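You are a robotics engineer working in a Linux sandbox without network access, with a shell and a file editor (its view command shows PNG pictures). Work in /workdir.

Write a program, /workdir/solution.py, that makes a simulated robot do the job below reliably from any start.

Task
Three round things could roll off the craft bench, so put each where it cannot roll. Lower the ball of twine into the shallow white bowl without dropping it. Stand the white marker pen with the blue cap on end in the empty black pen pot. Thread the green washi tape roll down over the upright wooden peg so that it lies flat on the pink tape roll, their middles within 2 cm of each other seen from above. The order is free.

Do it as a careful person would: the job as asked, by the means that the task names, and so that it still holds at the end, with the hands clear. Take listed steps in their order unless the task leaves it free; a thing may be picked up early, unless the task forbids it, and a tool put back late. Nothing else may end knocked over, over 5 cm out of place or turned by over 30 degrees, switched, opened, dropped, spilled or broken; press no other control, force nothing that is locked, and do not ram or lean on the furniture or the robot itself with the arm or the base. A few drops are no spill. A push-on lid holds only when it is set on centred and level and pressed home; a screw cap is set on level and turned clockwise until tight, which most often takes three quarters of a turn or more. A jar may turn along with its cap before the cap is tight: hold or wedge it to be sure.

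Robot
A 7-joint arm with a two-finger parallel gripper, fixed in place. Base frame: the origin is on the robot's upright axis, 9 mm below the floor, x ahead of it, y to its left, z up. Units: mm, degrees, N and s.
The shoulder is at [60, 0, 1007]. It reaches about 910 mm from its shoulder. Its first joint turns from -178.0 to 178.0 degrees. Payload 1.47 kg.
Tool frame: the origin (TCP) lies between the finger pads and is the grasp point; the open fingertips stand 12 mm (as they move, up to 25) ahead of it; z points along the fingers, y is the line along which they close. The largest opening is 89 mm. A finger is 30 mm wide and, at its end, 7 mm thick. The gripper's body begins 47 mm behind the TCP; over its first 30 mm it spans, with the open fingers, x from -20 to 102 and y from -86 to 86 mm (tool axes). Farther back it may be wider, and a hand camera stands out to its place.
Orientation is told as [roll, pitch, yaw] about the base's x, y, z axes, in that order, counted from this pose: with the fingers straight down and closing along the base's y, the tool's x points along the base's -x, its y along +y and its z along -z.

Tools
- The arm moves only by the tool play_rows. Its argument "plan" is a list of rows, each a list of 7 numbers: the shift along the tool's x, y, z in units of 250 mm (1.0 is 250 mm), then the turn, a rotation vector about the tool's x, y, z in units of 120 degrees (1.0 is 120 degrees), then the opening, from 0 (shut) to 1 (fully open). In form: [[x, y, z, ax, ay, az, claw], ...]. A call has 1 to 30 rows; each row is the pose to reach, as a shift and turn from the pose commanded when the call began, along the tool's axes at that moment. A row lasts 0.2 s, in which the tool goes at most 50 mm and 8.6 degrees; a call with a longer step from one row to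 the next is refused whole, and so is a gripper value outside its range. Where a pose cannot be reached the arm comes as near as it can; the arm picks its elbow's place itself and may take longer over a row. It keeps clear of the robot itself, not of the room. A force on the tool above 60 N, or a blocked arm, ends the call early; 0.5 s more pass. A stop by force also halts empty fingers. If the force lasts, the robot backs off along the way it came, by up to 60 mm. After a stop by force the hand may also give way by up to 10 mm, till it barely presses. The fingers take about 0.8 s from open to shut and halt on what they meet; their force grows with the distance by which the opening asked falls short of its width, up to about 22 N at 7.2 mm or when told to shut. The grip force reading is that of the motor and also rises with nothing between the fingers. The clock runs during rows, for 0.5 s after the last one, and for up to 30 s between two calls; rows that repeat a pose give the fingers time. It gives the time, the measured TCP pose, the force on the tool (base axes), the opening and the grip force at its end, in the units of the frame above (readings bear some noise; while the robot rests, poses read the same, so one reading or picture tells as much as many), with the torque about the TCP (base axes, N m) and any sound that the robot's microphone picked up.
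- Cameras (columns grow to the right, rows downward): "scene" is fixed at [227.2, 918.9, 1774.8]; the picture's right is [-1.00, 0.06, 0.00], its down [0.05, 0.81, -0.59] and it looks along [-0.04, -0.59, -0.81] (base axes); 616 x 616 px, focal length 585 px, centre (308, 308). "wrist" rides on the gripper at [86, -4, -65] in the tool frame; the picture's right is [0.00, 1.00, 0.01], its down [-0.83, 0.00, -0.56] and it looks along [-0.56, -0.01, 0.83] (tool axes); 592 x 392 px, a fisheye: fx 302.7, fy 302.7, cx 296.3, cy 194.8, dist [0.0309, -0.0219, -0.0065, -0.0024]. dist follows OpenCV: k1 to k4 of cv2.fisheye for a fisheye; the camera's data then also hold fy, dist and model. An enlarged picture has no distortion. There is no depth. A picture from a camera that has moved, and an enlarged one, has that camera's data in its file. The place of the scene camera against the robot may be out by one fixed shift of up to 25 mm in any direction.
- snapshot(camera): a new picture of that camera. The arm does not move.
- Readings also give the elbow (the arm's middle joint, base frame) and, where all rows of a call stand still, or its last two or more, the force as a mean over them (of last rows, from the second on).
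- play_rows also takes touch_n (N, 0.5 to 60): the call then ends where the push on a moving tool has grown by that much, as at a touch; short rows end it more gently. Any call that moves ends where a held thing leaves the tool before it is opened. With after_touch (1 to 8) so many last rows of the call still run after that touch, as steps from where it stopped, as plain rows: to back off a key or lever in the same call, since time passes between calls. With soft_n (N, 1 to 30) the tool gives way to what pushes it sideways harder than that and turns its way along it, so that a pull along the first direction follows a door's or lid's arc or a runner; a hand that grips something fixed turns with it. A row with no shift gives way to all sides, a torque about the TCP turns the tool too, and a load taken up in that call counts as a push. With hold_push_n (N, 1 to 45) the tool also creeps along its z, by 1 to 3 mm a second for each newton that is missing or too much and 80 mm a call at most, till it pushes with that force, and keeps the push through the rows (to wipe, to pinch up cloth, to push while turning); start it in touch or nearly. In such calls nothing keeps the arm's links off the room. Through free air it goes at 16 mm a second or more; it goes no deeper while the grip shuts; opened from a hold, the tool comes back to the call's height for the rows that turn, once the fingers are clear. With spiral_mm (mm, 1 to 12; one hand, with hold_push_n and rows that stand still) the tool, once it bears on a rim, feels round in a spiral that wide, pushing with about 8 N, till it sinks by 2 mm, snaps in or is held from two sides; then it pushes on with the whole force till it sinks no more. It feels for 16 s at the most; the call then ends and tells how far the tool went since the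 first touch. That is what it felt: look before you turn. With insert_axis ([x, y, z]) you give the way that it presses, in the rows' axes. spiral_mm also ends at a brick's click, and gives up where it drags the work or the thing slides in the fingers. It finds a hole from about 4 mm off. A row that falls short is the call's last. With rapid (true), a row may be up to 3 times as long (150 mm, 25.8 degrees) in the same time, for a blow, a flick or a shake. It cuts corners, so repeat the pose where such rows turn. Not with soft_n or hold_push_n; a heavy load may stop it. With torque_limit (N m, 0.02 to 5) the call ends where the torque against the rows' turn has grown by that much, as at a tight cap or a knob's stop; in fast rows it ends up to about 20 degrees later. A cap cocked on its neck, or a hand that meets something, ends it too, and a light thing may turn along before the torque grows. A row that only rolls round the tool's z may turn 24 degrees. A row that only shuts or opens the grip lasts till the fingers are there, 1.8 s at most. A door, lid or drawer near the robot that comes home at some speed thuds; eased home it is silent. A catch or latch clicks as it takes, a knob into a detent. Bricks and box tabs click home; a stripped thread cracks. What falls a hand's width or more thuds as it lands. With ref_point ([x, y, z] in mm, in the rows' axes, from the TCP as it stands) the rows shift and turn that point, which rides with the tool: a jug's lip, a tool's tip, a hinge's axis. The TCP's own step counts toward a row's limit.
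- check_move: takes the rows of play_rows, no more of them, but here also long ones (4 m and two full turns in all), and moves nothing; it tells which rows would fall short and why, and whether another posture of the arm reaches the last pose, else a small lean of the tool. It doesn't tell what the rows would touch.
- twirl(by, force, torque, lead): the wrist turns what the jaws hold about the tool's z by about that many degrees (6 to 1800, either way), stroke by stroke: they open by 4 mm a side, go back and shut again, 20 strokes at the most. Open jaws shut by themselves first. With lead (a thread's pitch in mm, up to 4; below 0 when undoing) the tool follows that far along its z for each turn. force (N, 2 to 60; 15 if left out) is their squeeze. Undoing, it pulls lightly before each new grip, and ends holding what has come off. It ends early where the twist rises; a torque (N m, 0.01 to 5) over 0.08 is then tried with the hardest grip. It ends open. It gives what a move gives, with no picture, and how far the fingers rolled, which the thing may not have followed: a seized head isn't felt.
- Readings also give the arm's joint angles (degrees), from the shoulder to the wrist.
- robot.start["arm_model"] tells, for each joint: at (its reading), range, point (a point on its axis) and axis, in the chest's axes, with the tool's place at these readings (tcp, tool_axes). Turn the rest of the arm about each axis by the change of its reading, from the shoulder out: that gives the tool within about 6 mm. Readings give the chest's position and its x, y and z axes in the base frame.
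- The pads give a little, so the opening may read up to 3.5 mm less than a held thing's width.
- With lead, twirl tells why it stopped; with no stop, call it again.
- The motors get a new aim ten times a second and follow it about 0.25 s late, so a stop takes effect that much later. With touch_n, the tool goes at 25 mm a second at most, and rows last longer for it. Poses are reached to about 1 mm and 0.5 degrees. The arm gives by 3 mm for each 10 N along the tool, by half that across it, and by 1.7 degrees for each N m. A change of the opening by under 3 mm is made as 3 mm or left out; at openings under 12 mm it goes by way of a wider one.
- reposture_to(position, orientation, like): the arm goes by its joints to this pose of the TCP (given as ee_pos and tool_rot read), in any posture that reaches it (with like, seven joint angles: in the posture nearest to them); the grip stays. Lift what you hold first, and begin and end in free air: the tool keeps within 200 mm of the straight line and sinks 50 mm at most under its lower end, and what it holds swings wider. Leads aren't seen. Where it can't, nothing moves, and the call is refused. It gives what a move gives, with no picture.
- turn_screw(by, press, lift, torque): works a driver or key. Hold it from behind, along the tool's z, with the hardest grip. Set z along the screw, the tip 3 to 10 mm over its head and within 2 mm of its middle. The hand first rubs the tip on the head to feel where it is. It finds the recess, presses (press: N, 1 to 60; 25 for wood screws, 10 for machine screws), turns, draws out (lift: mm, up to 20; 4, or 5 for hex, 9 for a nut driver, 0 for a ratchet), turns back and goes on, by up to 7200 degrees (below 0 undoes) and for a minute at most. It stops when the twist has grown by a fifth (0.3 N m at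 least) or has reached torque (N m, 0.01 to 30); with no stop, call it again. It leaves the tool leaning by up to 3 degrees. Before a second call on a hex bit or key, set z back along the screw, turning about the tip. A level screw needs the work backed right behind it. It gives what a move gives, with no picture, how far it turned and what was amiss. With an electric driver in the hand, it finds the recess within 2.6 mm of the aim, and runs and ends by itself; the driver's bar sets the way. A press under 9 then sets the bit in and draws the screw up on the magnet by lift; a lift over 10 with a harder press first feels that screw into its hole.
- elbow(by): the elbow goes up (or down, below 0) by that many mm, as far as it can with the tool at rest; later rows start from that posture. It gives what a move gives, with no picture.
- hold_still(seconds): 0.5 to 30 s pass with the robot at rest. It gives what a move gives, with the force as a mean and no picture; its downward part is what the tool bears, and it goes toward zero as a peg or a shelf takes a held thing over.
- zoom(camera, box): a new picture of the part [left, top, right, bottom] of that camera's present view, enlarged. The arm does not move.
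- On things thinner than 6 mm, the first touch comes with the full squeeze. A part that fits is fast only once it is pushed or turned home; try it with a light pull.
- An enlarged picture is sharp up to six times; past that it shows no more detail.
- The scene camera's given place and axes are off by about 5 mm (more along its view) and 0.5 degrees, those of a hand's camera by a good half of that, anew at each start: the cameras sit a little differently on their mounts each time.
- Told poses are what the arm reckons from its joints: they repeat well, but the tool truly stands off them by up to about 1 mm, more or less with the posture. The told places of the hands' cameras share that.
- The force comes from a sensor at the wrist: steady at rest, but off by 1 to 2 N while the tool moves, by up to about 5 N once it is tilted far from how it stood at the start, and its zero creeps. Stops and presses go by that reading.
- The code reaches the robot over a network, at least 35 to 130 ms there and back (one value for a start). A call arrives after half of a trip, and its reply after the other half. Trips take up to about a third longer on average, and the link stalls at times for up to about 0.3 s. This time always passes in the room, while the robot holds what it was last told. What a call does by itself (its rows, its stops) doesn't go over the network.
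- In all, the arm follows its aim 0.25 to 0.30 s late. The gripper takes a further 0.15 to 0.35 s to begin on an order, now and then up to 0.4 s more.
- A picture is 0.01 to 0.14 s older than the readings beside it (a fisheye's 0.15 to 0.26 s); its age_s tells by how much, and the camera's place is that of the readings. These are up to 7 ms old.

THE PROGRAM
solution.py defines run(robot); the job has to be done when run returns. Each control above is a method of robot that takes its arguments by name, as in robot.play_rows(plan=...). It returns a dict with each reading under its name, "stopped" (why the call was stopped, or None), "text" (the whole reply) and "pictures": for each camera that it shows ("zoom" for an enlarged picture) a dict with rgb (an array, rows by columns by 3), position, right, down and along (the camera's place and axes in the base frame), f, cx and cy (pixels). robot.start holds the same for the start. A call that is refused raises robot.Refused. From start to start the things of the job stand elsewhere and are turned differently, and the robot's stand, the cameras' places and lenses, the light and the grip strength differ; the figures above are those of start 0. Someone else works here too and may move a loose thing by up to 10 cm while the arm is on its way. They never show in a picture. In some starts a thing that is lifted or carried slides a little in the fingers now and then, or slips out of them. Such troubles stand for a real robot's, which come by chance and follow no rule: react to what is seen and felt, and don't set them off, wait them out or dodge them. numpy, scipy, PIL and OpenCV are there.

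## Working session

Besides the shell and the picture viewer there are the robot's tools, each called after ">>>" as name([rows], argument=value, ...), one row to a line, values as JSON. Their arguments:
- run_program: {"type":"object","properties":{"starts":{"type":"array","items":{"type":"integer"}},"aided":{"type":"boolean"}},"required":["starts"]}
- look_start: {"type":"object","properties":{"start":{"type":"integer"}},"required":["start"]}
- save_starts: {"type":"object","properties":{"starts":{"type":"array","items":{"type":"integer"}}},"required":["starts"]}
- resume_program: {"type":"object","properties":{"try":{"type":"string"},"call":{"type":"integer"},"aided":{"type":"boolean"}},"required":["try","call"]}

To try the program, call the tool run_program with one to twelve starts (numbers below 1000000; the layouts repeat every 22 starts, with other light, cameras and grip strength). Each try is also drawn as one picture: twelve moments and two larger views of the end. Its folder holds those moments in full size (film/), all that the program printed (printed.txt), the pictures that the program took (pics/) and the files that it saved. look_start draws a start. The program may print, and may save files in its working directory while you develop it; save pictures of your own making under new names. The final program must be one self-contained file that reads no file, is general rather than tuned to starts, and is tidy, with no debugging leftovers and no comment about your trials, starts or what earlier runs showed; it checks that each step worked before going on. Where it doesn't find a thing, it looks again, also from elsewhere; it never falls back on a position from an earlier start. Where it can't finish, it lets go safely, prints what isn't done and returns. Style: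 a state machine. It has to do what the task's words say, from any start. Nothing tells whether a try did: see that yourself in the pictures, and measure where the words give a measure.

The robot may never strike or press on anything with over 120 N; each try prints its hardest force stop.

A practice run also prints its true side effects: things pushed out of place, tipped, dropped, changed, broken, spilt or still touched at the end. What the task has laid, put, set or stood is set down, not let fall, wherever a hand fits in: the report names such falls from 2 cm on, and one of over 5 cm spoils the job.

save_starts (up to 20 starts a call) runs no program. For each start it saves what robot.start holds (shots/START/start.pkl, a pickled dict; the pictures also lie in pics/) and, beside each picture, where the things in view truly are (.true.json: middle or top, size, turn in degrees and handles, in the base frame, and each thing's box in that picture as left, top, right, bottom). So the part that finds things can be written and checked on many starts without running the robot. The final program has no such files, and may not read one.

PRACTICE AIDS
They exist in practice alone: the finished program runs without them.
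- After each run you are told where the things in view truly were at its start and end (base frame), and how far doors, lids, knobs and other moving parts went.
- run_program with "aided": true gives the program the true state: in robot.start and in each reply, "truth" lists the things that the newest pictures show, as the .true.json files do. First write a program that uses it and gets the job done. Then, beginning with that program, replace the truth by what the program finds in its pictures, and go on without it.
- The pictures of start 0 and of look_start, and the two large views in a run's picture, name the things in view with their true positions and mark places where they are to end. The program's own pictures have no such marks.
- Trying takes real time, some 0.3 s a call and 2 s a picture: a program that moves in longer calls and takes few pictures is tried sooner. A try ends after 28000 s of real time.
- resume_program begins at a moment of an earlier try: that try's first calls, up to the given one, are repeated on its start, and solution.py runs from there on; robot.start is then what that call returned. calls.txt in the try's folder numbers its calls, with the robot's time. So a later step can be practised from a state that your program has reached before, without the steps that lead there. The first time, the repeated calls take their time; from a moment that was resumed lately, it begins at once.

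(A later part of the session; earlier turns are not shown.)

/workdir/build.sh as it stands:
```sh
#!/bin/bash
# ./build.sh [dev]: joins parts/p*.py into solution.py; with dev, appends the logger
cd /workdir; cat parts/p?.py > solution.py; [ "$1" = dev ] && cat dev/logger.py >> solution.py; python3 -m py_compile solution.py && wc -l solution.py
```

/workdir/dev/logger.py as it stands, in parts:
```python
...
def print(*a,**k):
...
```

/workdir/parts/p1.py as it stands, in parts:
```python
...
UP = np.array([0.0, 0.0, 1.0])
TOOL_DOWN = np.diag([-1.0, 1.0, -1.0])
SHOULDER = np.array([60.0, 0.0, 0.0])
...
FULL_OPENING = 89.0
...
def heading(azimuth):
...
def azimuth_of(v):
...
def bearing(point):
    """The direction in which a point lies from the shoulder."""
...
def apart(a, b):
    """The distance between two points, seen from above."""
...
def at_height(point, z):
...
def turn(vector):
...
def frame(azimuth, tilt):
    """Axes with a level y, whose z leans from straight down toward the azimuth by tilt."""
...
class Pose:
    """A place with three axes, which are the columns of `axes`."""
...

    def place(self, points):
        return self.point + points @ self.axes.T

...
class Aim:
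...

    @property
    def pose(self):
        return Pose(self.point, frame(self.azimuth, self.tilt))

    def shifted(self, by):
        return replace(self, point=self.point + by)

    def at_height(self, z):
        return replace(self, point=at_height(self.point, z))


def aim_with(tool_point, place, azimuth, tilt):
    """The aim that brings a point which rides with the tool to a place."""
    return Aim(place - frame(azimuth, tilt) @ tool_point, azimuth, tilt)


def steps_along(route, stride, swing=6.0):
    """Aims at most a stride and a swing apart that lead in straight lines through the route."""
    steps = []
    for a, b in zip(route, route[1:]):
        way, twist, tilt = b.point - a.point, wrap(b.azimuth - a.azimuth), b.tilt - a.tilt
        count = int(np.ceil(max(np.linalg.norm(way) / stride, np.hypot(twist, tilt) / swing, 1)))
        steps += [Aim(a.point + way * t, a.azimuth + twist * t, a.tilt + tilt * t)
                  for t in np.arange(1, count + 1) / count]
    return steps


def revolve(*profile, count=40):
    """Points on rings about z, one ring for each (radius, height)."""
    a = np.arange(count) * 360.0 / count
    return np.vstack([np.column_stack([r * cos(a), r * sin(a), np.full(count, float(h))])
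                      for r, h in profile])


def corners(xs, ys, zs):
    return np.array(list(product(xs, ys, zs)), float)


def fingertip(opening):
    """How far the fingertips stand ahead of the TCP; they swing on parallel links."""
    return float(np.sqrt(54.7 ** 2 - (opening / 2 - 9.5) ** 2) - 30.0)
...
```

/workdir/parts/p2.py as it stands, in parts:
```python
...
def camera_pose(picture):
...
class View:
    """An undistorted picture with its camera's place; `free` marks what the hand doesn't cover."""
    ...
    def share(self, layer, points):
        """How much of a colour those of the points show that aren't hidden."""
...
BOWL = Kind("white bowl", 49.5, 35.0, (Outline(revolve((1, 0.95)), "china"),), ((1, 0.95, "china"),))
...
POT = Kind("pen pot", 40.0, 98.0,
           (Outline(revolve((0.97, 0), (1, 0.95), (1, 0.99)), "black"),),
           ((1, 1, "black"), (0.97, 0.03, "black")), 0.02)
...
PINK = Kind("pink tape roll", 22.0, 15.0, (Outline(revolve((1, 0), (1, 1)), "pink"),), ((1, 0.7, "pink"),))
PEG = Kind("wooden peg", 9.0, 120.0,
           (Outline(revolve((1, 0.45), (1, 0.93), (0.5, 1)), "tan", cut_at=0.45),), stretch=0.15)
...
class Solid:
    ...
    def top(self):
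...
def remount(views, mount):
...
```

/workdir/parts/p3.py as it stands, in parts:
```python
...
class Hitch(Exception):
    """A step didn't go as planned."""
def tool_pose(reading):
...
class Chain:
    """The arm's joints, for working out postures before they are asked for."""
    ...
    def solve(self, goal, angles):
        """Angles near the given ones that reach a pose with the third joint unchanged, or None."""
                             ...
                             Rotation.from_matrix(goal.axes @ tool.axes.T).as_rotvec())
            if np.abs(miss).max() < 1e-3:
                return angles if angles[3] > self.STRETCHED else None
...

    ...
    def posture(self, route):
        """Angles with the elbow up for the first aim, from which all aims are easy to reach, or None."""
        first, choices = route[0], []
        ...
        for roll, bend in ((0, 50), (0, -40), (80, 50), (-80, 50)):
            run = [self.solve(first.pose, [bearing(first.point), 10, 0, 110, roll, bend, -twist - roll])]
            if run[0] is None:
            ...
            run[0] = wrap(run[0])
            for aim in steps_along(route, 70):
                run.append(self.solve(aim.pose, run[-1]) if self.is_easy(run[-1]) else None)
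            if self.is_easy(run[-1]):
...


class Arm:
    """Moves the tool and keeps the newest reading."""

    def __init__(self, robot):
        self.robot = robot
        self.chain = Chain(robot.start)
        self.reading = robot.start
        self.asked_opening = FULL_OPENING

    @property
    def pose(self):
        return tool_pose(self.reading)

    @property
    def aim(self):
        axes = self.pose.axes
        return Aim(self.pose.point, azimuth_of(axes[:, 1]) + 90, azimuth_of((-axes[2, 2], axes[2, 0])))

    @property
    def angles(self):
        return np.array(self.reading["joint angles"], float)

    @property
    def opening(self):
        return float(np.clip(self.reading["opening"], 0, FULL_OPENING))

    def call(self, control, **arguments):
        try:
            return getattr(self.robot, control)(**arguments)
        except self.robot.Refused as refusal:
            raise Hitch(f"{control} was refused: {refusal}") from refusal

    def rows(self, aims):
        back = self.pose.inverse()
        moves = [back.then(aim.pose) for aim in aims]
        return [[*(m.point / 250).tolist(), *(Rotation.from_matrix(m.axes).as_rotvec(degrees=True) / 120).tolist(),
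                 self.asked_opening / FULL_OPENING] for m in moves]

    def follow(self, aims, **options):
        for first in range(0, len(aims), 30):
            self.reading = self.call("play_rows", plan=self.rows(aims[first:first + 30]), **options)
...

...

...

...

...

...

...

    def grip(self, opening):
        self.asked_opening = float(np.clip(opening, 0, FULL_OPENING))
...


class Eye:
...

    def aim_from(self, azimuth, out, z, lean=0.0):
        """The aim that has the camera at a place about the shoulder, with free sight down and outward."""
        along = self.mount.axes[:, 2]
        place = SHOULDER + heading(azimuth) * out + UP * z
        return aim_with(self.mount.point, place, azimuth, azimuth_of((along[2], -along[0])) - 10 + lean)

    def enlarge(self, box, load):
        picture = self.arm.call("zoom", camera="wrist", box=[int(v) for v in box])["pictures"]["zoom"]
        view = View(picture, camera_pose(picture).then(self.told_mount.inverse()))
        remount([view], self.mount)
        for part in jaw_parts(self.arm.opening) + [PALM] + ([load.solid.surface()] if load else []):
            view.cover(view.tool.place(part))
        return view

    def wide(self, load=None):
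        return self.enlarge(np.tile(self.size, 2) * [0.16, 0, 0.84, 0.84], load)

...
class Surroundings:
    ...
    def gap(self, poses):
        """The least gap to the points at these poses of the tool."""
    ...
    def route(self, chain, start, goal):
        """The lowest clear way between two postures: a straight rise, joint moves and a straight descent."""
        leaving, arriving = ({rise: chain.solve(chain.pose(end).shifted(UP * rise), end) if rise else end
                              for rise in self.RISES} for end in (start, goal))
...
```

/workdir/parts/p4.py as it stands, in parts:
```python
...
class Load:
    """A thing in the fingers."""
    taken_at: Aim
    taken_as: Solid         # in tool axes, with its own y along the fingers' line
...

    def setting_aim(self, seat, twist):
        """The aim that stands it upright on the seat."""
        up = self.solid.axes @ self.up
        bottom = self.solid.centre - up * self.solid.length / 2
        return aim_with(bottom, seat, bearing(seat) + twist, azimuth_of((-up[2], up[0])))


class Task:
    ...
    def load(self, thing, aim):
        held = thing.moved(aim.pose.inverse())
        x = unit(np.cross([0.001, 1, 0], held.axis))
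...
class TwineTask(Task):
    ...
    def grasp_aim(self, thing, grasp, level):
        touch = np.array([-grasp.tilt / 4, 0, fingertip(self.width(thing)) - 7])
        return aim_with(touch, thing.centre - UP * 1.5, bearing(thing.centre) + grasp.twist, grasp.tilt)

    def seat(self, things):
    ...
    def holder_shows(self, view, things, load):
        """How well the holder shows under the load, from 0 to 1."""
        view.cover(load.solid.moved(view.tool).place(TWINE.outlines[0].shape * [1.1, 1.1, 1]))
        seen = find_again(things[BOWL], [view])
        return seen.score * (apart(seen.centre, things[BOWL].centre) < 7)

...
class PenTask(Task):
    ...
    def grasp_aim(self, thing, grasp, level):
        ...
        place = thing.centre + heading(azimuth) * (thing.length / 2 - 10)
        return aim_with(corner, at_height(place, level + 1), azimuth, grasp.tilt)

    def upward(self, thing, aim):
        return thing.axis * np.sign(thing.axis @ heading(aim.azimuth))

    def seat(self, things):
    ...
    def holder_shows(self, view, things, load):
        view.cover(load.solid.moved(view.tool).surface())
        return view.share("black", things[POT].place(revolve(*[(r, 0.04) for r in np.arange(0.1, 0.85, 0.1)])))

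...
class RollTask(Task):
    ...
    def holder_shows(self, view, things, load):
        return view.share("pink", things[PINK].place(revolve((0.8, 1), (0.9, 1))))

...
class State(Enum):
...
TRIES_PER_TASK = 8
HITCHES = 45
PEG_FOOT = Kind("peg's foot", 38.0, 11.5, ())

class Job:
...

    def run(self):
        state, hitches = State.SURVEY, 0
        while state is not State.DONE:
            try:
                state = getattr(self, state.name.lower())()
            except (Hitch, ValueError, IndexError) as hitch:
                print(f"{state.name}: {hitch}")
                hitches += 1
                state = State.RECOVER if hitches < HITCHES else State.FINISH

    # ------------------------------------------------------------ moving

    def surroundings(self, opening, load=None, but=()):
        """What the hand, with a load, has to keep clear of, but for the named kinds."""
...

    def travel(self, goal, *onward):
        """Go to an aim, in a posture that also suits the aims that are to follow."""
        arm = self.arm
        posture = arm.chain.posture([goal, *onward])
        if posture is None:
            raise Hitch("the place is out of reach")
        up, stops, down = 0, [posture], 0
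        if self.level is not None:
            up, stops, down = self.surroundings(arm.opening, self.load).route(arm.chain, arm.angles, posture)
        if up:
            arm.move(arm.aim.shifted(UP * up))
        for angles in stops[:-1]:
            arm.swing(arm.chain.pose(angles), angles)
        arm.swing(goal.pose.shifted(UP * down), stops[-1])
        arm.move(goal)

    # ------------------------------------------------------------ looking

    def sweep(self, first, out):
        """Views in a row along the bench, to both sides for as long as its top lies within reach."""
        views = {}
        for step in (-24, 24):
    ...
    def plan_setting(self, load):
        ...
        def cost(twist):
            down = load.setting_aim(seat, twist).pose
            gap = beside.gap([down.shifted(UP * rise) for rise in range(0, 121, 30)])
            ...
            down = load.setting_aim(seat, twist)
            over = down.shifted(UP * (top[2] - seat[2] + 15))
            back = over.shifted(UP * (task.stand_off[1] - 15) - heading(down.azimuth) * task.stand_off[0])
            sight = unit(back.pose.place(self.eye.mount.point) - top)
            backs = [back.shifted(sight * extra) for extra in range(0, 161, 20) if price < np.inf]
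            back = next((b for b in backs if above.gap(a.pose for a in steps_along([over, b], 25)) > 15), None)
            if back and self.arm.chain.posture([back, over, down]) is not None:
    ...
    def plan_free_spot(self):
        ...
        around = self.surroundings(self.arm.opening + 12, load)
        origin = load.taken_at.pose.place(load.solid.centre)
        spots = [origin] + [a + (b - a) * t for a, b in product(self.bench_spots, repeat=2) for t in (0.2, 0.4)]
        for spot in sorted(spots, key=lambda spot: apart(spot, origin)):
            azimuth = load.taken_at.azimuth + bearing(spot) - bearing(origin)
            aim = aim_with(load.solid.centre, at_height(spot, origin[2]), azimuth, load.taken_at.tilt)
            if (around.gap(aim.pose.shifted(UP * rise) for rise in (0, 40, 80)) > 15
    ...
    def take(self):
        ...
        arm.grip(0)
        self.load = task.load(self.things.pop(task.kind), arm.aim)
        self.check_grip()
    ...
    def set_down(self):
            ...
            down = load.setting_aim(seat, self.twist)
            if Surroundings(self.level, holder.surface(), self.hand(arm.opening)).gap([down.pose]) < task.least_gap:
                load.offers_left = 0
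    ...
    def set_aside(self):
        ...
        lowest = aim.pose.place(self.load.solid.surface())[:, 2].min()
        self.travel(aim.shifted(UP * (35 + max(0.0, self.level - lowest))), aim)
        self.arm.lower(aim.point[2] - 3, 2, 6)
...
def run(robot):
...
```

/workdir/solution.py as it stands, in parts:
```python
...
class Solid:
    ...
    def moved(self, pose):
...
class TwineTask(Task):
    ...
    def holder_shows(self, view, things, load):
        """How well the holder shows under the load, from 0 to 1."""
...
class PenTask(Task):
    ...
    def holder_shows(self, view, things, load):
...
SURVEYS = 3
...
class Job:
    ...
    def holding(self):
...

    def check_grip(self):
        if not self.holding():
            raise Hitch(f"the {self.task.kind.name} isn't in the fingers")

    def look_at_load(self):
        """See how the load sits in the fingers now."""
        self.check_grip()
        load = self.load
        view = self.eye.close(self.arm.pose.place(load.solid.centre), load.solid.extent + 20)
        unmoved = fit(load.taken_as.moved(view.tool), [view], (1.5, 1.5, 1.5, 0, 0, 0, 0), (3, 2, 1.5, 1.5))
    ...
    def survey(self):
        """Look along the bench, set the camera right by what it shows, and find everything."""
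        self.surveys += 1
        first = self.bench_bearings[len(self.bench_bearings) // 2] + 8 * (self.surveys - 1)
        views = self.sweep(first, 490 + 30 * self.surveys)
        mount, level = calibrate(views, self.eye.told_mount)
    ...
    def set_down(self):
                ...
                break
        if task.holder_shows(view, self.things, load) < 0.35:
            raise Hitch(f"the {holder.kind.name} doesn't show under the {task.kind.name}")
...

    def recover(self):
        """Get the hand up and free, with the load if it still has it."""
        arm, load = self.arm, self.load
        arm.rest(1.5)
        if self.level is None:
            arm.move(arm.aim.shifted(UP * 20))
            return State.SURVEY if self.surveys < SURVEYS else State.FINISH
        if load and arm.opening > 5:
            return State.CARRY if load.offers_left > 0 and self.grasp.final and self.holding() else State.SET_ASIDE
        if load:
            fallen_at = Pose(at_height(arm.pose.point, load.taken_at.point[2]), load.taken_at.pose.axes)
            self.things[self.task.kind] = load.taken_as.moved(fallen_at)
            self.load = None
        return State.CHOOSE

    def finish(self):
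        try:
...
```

View /workdir/view/a.png

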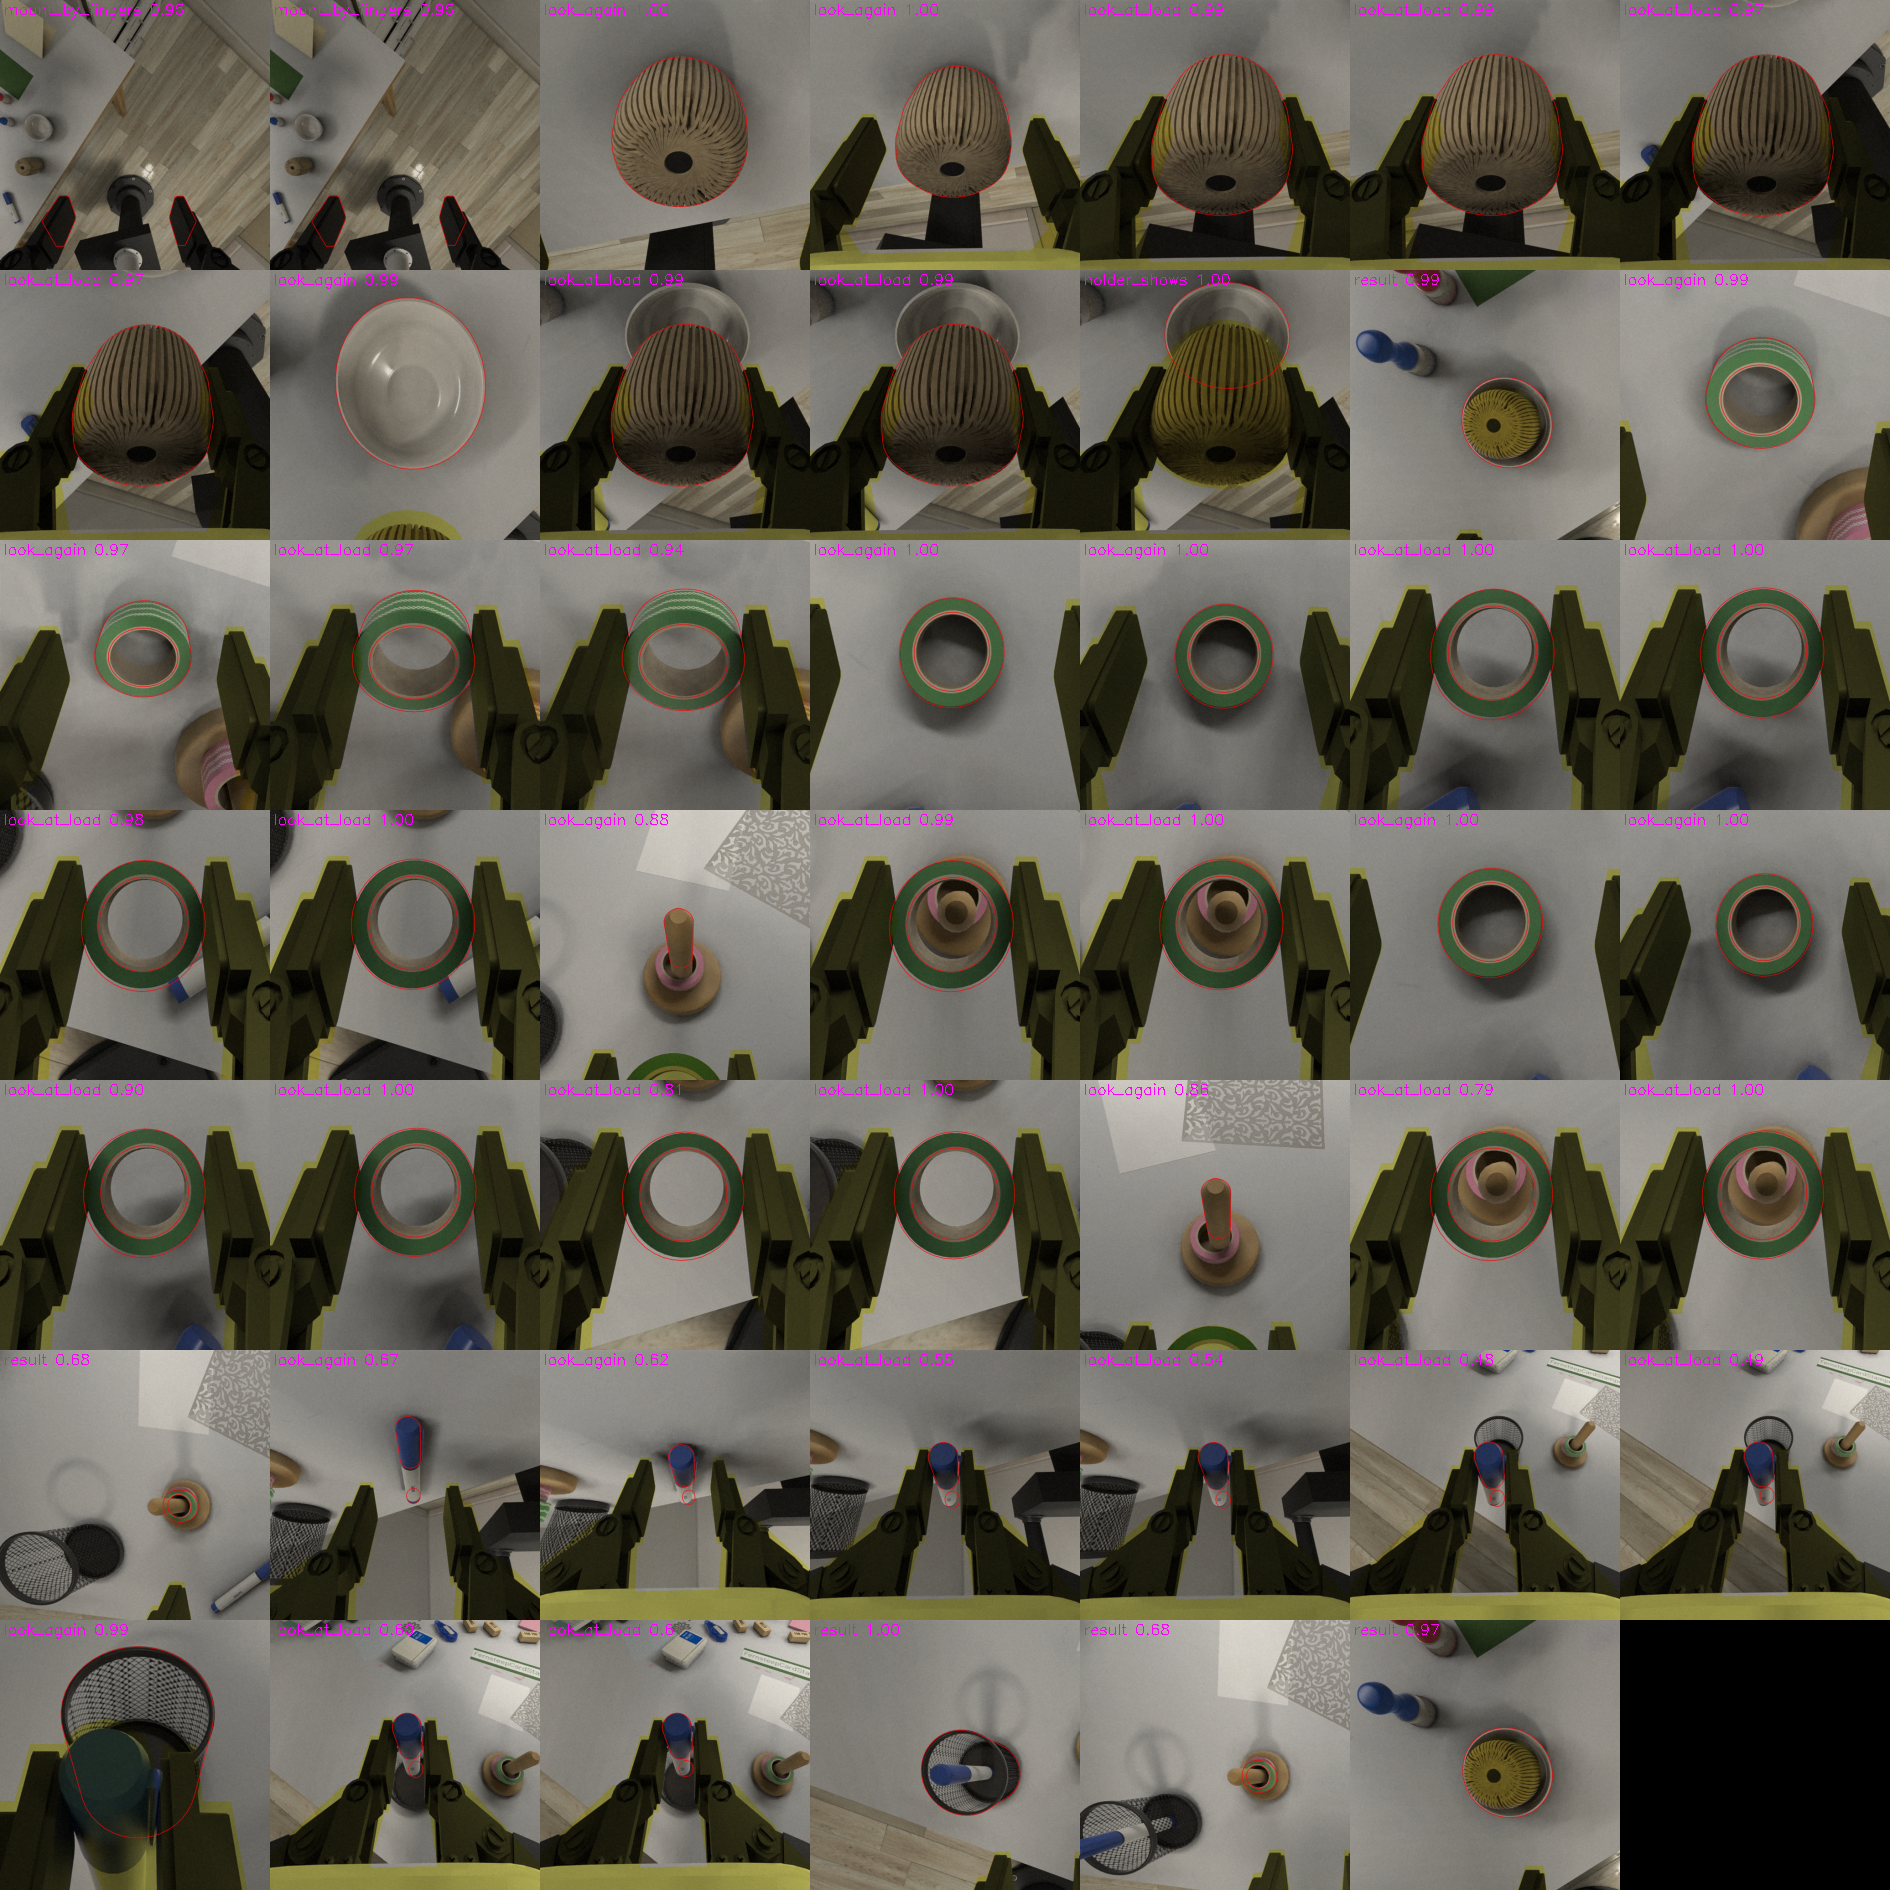

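```bash
cd /workdir && mkdir -p dev/v2 && cp parts/*.py dev/v2/ && python3 - <<'E'
import re
def sub(s,a,b,n=1):
    assert s.count(a)>=1,a
    assert n==0 or s.count(a)==n,(a,s.count(a))
    return s.replace(a,b)
def between(s,a,b,new):
    i=s.index(a); j=s.index(b,i); return s[:i]+new+s[j:]
s=open('parts/p1.py').read()
s=between(s,'''    def place(self, points):
        return self.point''','def revolve','''    @property
    def ahead(self):
        """The level direction of its x; for the tool, that is the camera's side."""
        return heading(azimuth_of(self.axes[:, 0]))

    def place(self, points):
        return self.point + points @ self.axes.T

    def then(self, other):
        return Pose(self.place(other.point), self.axes @ other.axes)

    def inverse(self):
        return Pose(-self.point @ self.axes, self.axes.T)

    def shifted(self, by):
        return Pose(self.point + by, self.axes)

    def raised(self, by):
        return self.shifted(UP * by)

    def way_to(self, other):
        """The shift and the rotation vector, in its own axes, that lead to another pose."""
        way = self.inverse().then(other)
        return way.point, Rotation.from_matrix(way.axes).as_rotvec(degrees=True)

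    def is_near(self, other, distance, angle):
        shift, twist = self.way_to(other)
        return np.linalg.norm(shift) < distance and np.linalg.norm(twist) < angle


def aim_with(tool_point, place, axes):
    """The tool pose that brings a point which rides with the tool to a place."""
    return Pose(place - axes @ tool_point, axes)


def steps_along(route, stride, swing=6.0):
    """Poses at most a stride and a swing apart that lead in straight lines through the route."""
    steps = []
    for a, b in zip(route, route[1:]):
        shift, twist = a.way_to(b)
        count = int(np.ceil(max(np.linalg.norm(shift) / stride, np.linalg.norm(twist) / swing, 1)))
        steps += [a.then(Pose(shift * t, turn(twist * t))) for t in np.arange(1, count + 1) / count]
    return steps


''')
open('parts/p1.py','w').write(s)

s=open('parts/p3.py').read()
s=sub(s,'if np.abs(miss).max() < 1e-3:','if np.abs(miss).max() < 5e-4:')
s=sub(s,'"""Angles with the elbow up for the first aim, from which all aims are easy to reach, or None."""','"""Angles with the elbow up for the first pose, from which the whole route is easy, or None."""')
s=sub(s,'self.solve(first.pose,','self.solve(first,')
s=sub(s,'''            for aim in steps_along(route, 70):
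                run.append(self.solve(aim.pose, run[-1])''','''            for pose in steps_along(route, 70):
                run.append(self.solve(pose, run[-1])''')
s=between(s,'class Arm:','    def grip(self','''class Arm:
    """Moves the tool and keeps the newest reading; `aim` is the pose that was last commanded."""

    def __init__(self, robot):
        self.robot = robot
        self.chain = Chain(robot.start)
        self.reading = robot.start
        self.aim = self.pose
        self.asked_opening = FULL_OPENING

    @property
    def pose(self):
        return tool_pose(self.reading)

    @property
    def angles(self):
        return np.array(self.reading["joint angles"], float)

    @property
    def opening(self):
        return float(np.clip(self.reading["opening"], 0, FULL_OPENING))

    def call(self, control, **arguments):
        try:
            return getattr(self.robot, control)(**arguments)
        except self.robot.Refused as refusal:
            raise Hitch(f"{control} was refused: {refusal}") from refusal

    def command(self, aim, control, **arguments):
        self.reading = self.call(control, **arguments)
        self.aim = self.pose if self.reading["stopped"] else aim

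    def check_arrival(self):
        if self.reading["stopped"] or not self.pose.is_near(self.aim, 8, 5):
            self.aim = self.pose
            raise Hitch(f"the arm didn't get there ({self.reading['stopped'] or 'it fell short'})")

    def rows(self, poses):
        return [[*(shift / 250).tolist(), *(twist / 120).tolist(), self.asked_opening / FULL_OPENING]
                for shift, twist in map(self.aim.way_to, poses)]

    def follow(self, poses, **options):
        for first in range(0, len(poses), 30):
            piece = poses[first:first + 30]
            self.command(piece[-1], "play_rows", plan=self.rows(piece), **options)
            if self.reading["stopped"]:
                break

    def check_reach(self, *route):
        if "fall short" in self.call("check_move", plan=self.rows(steps_along([self.aim, *route], 40)))["text"]:
            raise Hitch("the way down is out of reach")

    def move(self, goal, stride=25.0):
        """Go in a straight line through free air."""
        self.follow(steps_along([self.aim, goal], stride) + [goal] * 2)
        self.check_arrival()

    def lower(self, z, stride, force):
        """Go straight down to a height; tell whether a touch ended the way."""
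        goal = self.aim.raised(z - self.aim.point[2])
        self.follow(steps_along([self.aim, goal], stride) + [goal], touch_n=force)
        if not self.reading["stopped"]:
            self.check_arrival()
        return bool(self.reading["stopped"])

    def swing(self, angles, splits=2):
        """Go by the joints through free air; where the robot finds no way at once, go half-way first."""
        pose = self.chain.pose(angles)
        turned = Rotation.from_matrix(pose.axes @ TOOL_DOWN).as_euler("xyz", degrees=True)
        try:
            self.command(pose, "reposture_to", position=pose.point.tolist(), orientation=turned.tolist(),
                         like=angles.tolist())
        except Hitch:
            if not splits:
                raise
            self.swing((self.angles + angles) / 2, splits - 1)
            self.swing(angles, splits - 1)
        self.check_arrival()

    def rest(self, seconds=0.5):
        self.reading = self.call("hold_still", seconds=seconds)

''')
s=between(s,'    def aim_from(self','        remount([view]','''    def aim_from(self, azimuth, out, z, lean=0.0):
        """The tool pose that has the camera at a place about the shoulder, with free sight down and outward."""
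        along = self.mount.axes[:, 2]
        place = SHOULDER + heading(azimuth) * out + UP * z
        return aim_with(self.mount.point, place, frame(azimuth, azimuth_of((along[2], -along[0])) - 10 + lean))

    def enlarge(self, box, load):
        """An enlarged view, taken again for as long as the arm hasn't come to rest."""
        for _ in range(4):
            picture = self.arm.call("zoom", camera="wrist", box=[int(v) for v in box])["pictures"]["zoom"]
            tool = camera_pose(picture).then(self.told_mount.inverse())
            if tool.is_near(self.arm.pose, 0.6, 0.3):
                break
            self.arm.rest()
        view = View(picture, tool)
''')
s=sub(s,'chain.pose(end).shifted(UP * rise)','chain.pose(end).raised(rise)')
open('parts/p3.py','w').write(s)

s=open('parts/p4.py').read()
s=sub(s,'taken_at: Aim','taken_at: Pose')
s=sub(s,'"""The aim that stands it upright on the seat."""','"""The tool pose that stands it upright on the seat."""')
s=sub(s,'aim_with(bottom, seat, bearing(seat) + twist, azimuth_of((-up[2], up[0])))','aim_with(bottom, seat, frame(bearing(seat) + twist, azimuth_of((-up[2], up[0]))))')
s=sub(s,'bearing(thing.centre) + grasp.twist, grasp.tilt)','frame(bearing(thing.centre) + grasp.twist, grasp.tilt))')
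s=sub(s,'level + 1), azimuth, grasp.tilt)','level + 1), frame(azimuth, grasp.tilt))',2)
s=sub(s,'heading(aim.azimuth)','aim.ahead')
s=sub(s,'heading(down.azimuth)','down.ahead')
s=sub(s,'"""How well the holder shows under the load, from 0 to 1."""','"""Whether the holder shows under the load."""')
s=sub(s,'return seen.score * (apart(seen.centre, things[BOWL].centre) < 7)','return seen.score > 0.35 and apart(seen.centre, things[BOWL].centre) < 7')
s=sub(s,'''        return view.share("black", things[POT].place(revolve(*[(r, 0.04) for r in np.arange(0.1, 0.85, 0.1)])))''','''        floor = revolve(*[(radius, 0.04) for radius in np.arange(0.1, 0.85, 0.1)])
        return view.share("black", things[POT].place(floor)) > 0.5''')
s=sub(s,'''        return view.share("pink", things[PINK].place(revolve((0.8, 1), (0.9, 1))))''','''        return (view.share("tan", things[PEG].place(revolve((0.2, 1), (0.5, 1)))) > 0.4
                and view.share("pink", things[PINK].place(revolve((0.8, 1), (0.9, 1)))) > 0.1)''')
s=between(s,'    def travel(self','    # ------------------------------------------------------------ looking','''    def travel(self, goal, *onward):
        """Go to a pose, in a posture that also suits the poses that are to follow."""
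        arm = self.arm
        posture = arm.chain.posture([goal, *onward])
        if posture is None:
            raise Hitch("the place is out of reach")
        up, stops, down = 0, [posture], 0
        if self.level is not None:
            up, stops, down = self.surroundings(arm.opening, self.load).route(arm.chain, arm.angles, posture)
        if up:
            arm.move(arm.aim.raised(up))
        for stop in stops:
            pieces = 1 + int(np.abs(stop - arm.angles).max() / LOADED_SWING) if self.load else 1
            for angles in np.linspace(arm.angles, stop, pieces + 1)[1:]:
                arm.swing(angles)
        if down:
            arm.move(goal)
        else:
            arm.rest()

''')
s=between(s,'    def run(self):','    # ------------------------------------------------------------ moving','''    def run(self):
        state, failed_recoveries = State.SURVEY, 0
        while state is not State.DONE:
            try:
                state = getattr(self, state.name.lower())()
            except (Hitch, ValueError, IndexError) as hitch:
                print(f"{state.name}: {hitch}")
                failed_recoveries += state in (State.RECOVER, State.SET_ASIDE)
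                state = State.RECOVER if failed_recoveries < RECOVERIES else State.FINISH

''')
s=sub(s,'HITCHES = 45\n','RECOVERIES = 6\nLOADED_SWING = 32.0     # the most that a joint turns in one move while the hand carries something\n')
s=sub(s,'''            azimuth = load.taken_at.azimuth + bearing(spot) - bearing(origin)
            aim = aim_with(load.solid.centre, at_height(spot, origin[2]), azimuth, load.taken_at.tilt)''','''            axes = turn(UP * (bearing(spot) - bearing(origin))) @ load.taken_at.axes
            aim = aim_with(load.solid.centre, at_height(spot, origin[2]), axes)''')
s=s.replace('aim.pose','aim').replace('taken_at.pose','taken_at').replace('down.pose','down').replace('back.pose','back').replace('load.setting_aim(seat, twist).pose','load.setting_aim(seat, twist)')
s=sub(s,'above.gap(a.pose for a in steps_along([over, b], 25))','above.gap(steps_along([over, b], 25))')
s=sub(s,'down.shifted(UP * (top[2] - seat[2] + 15))','down.raised(top[2] - seat[2] + 15)')
s=sub(s,'aim.shifted(UP * (35 + max(0.0, self.level - lowest)))','aim.raised(35 + max(0.0, self.level - lowest))')
s=re.sub(r'\.shifted\(UP \* ([\w.]+)\)',r'.raised(\1)',s)
s=sub(s,'task.load(self.things.pop(task.kind), arm.aim)','task.load(self.things.pop(task.kind), arm.pose)')
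open('parts/p4.py','w').write(s)
E
sed -n '/^    def take/,$p' parts/p4.py | head -5; ./build.sh dev
```

```text
    def take(self):
        task, arm = self.task, self.arm
        self.used[task.kind, round(self.grasp.twist / 15)] += 1
        aim = task.grasp_aim(self.things[task.kind], self.grasp, self.level)
        arm.check_reach(aim)
1509 solution.py
```

```bash
cd /workdir && cat > dev/ed.py <<'E'
def sub(s,a,b,n=1):
    assert s.count(a)>=1,a
    assert n==0 or s.count(a)==n,(a,s.count(a))
    return s.replace(a,b)
def between(s,a,b,new):
    i=s.index(a); j=s.index(b,i); return s[:i]+new+s[j:]
def rd(n): return open(f'/workdir/parts/p{n}.py').read()
def wr(n,s): open(f'/workdir/parts/p{n}.py','w').write(s)
E
python3 - <<'E'
exec(open('dev/ed.py').read())
s=rd(4)
s=sub(s,'''arm.pose)
        self.check_grip()
        arm.move(arm.aim.raised(32), stride=10)''','''arm.pose)
        if not self.holding():
            self.let_go(task.hover)
            raise Hitch(f"the fingers didn't close on the {task.kind.name}")
        arm.move(arm.aim.raised(32), stride=10)''')
s=sub(s,'if task.holder_shows(view, self.things, load) < 0.35:','if not task.holder_shows(view, self.things, load):')
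s=sub(s,'''        self.check_grip()
        if not seated:
''','''        if not seated and self.holding():
''')
s=between(s,'    def check_grip(self):','    def look_at_load','')
s=sub(s,'''        self.check_grip()
        load = self.load
''','''        if not self.holding():
            raise Hitch(f"the {self.task.kind.name} isn't in the fingers")
        load = self.load
''')
s=between(s,'    def recover(self):','    def finish','''    def recover(self):
        """Go on with the load if the fingers still have it; else get the hand up and free."""
        arm, load = self.arm, self.load
        arm.grip(arm.asked_opening)
        if self.level is None:
            return State.SURVEY if self.surveys < SURVEYS else State.FINISH
        if load and arm.opening > 5:
            return State.CARRY if load.offers_left > 0 and self.grasp.final and self.holding() else State.SET_ASIDE
        if load:
            below = Pose(at_height(arm.pose.point, load.taken_at.point[2]), load.taken_at.axes)
            self.things[self.task.kind] = load.taken_as.moved(below)
            self.load = None
        arm.move(arm.aim.raised(max(0.0, self.level + 100 - arm.aim.point[2])))
        return State.CHOOSE

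''')
s=sub(s,'''        self.surveys += 1
''','''        self.surveys += 1
        self.arm.grip(FULL_OPENING)
''')
wr(4,s)
E
./build.sh dev; grep -n "aim.azimuth\|\.tilt\b" solution.py | grep -v grasp
```

```text
1508 solution.py
```

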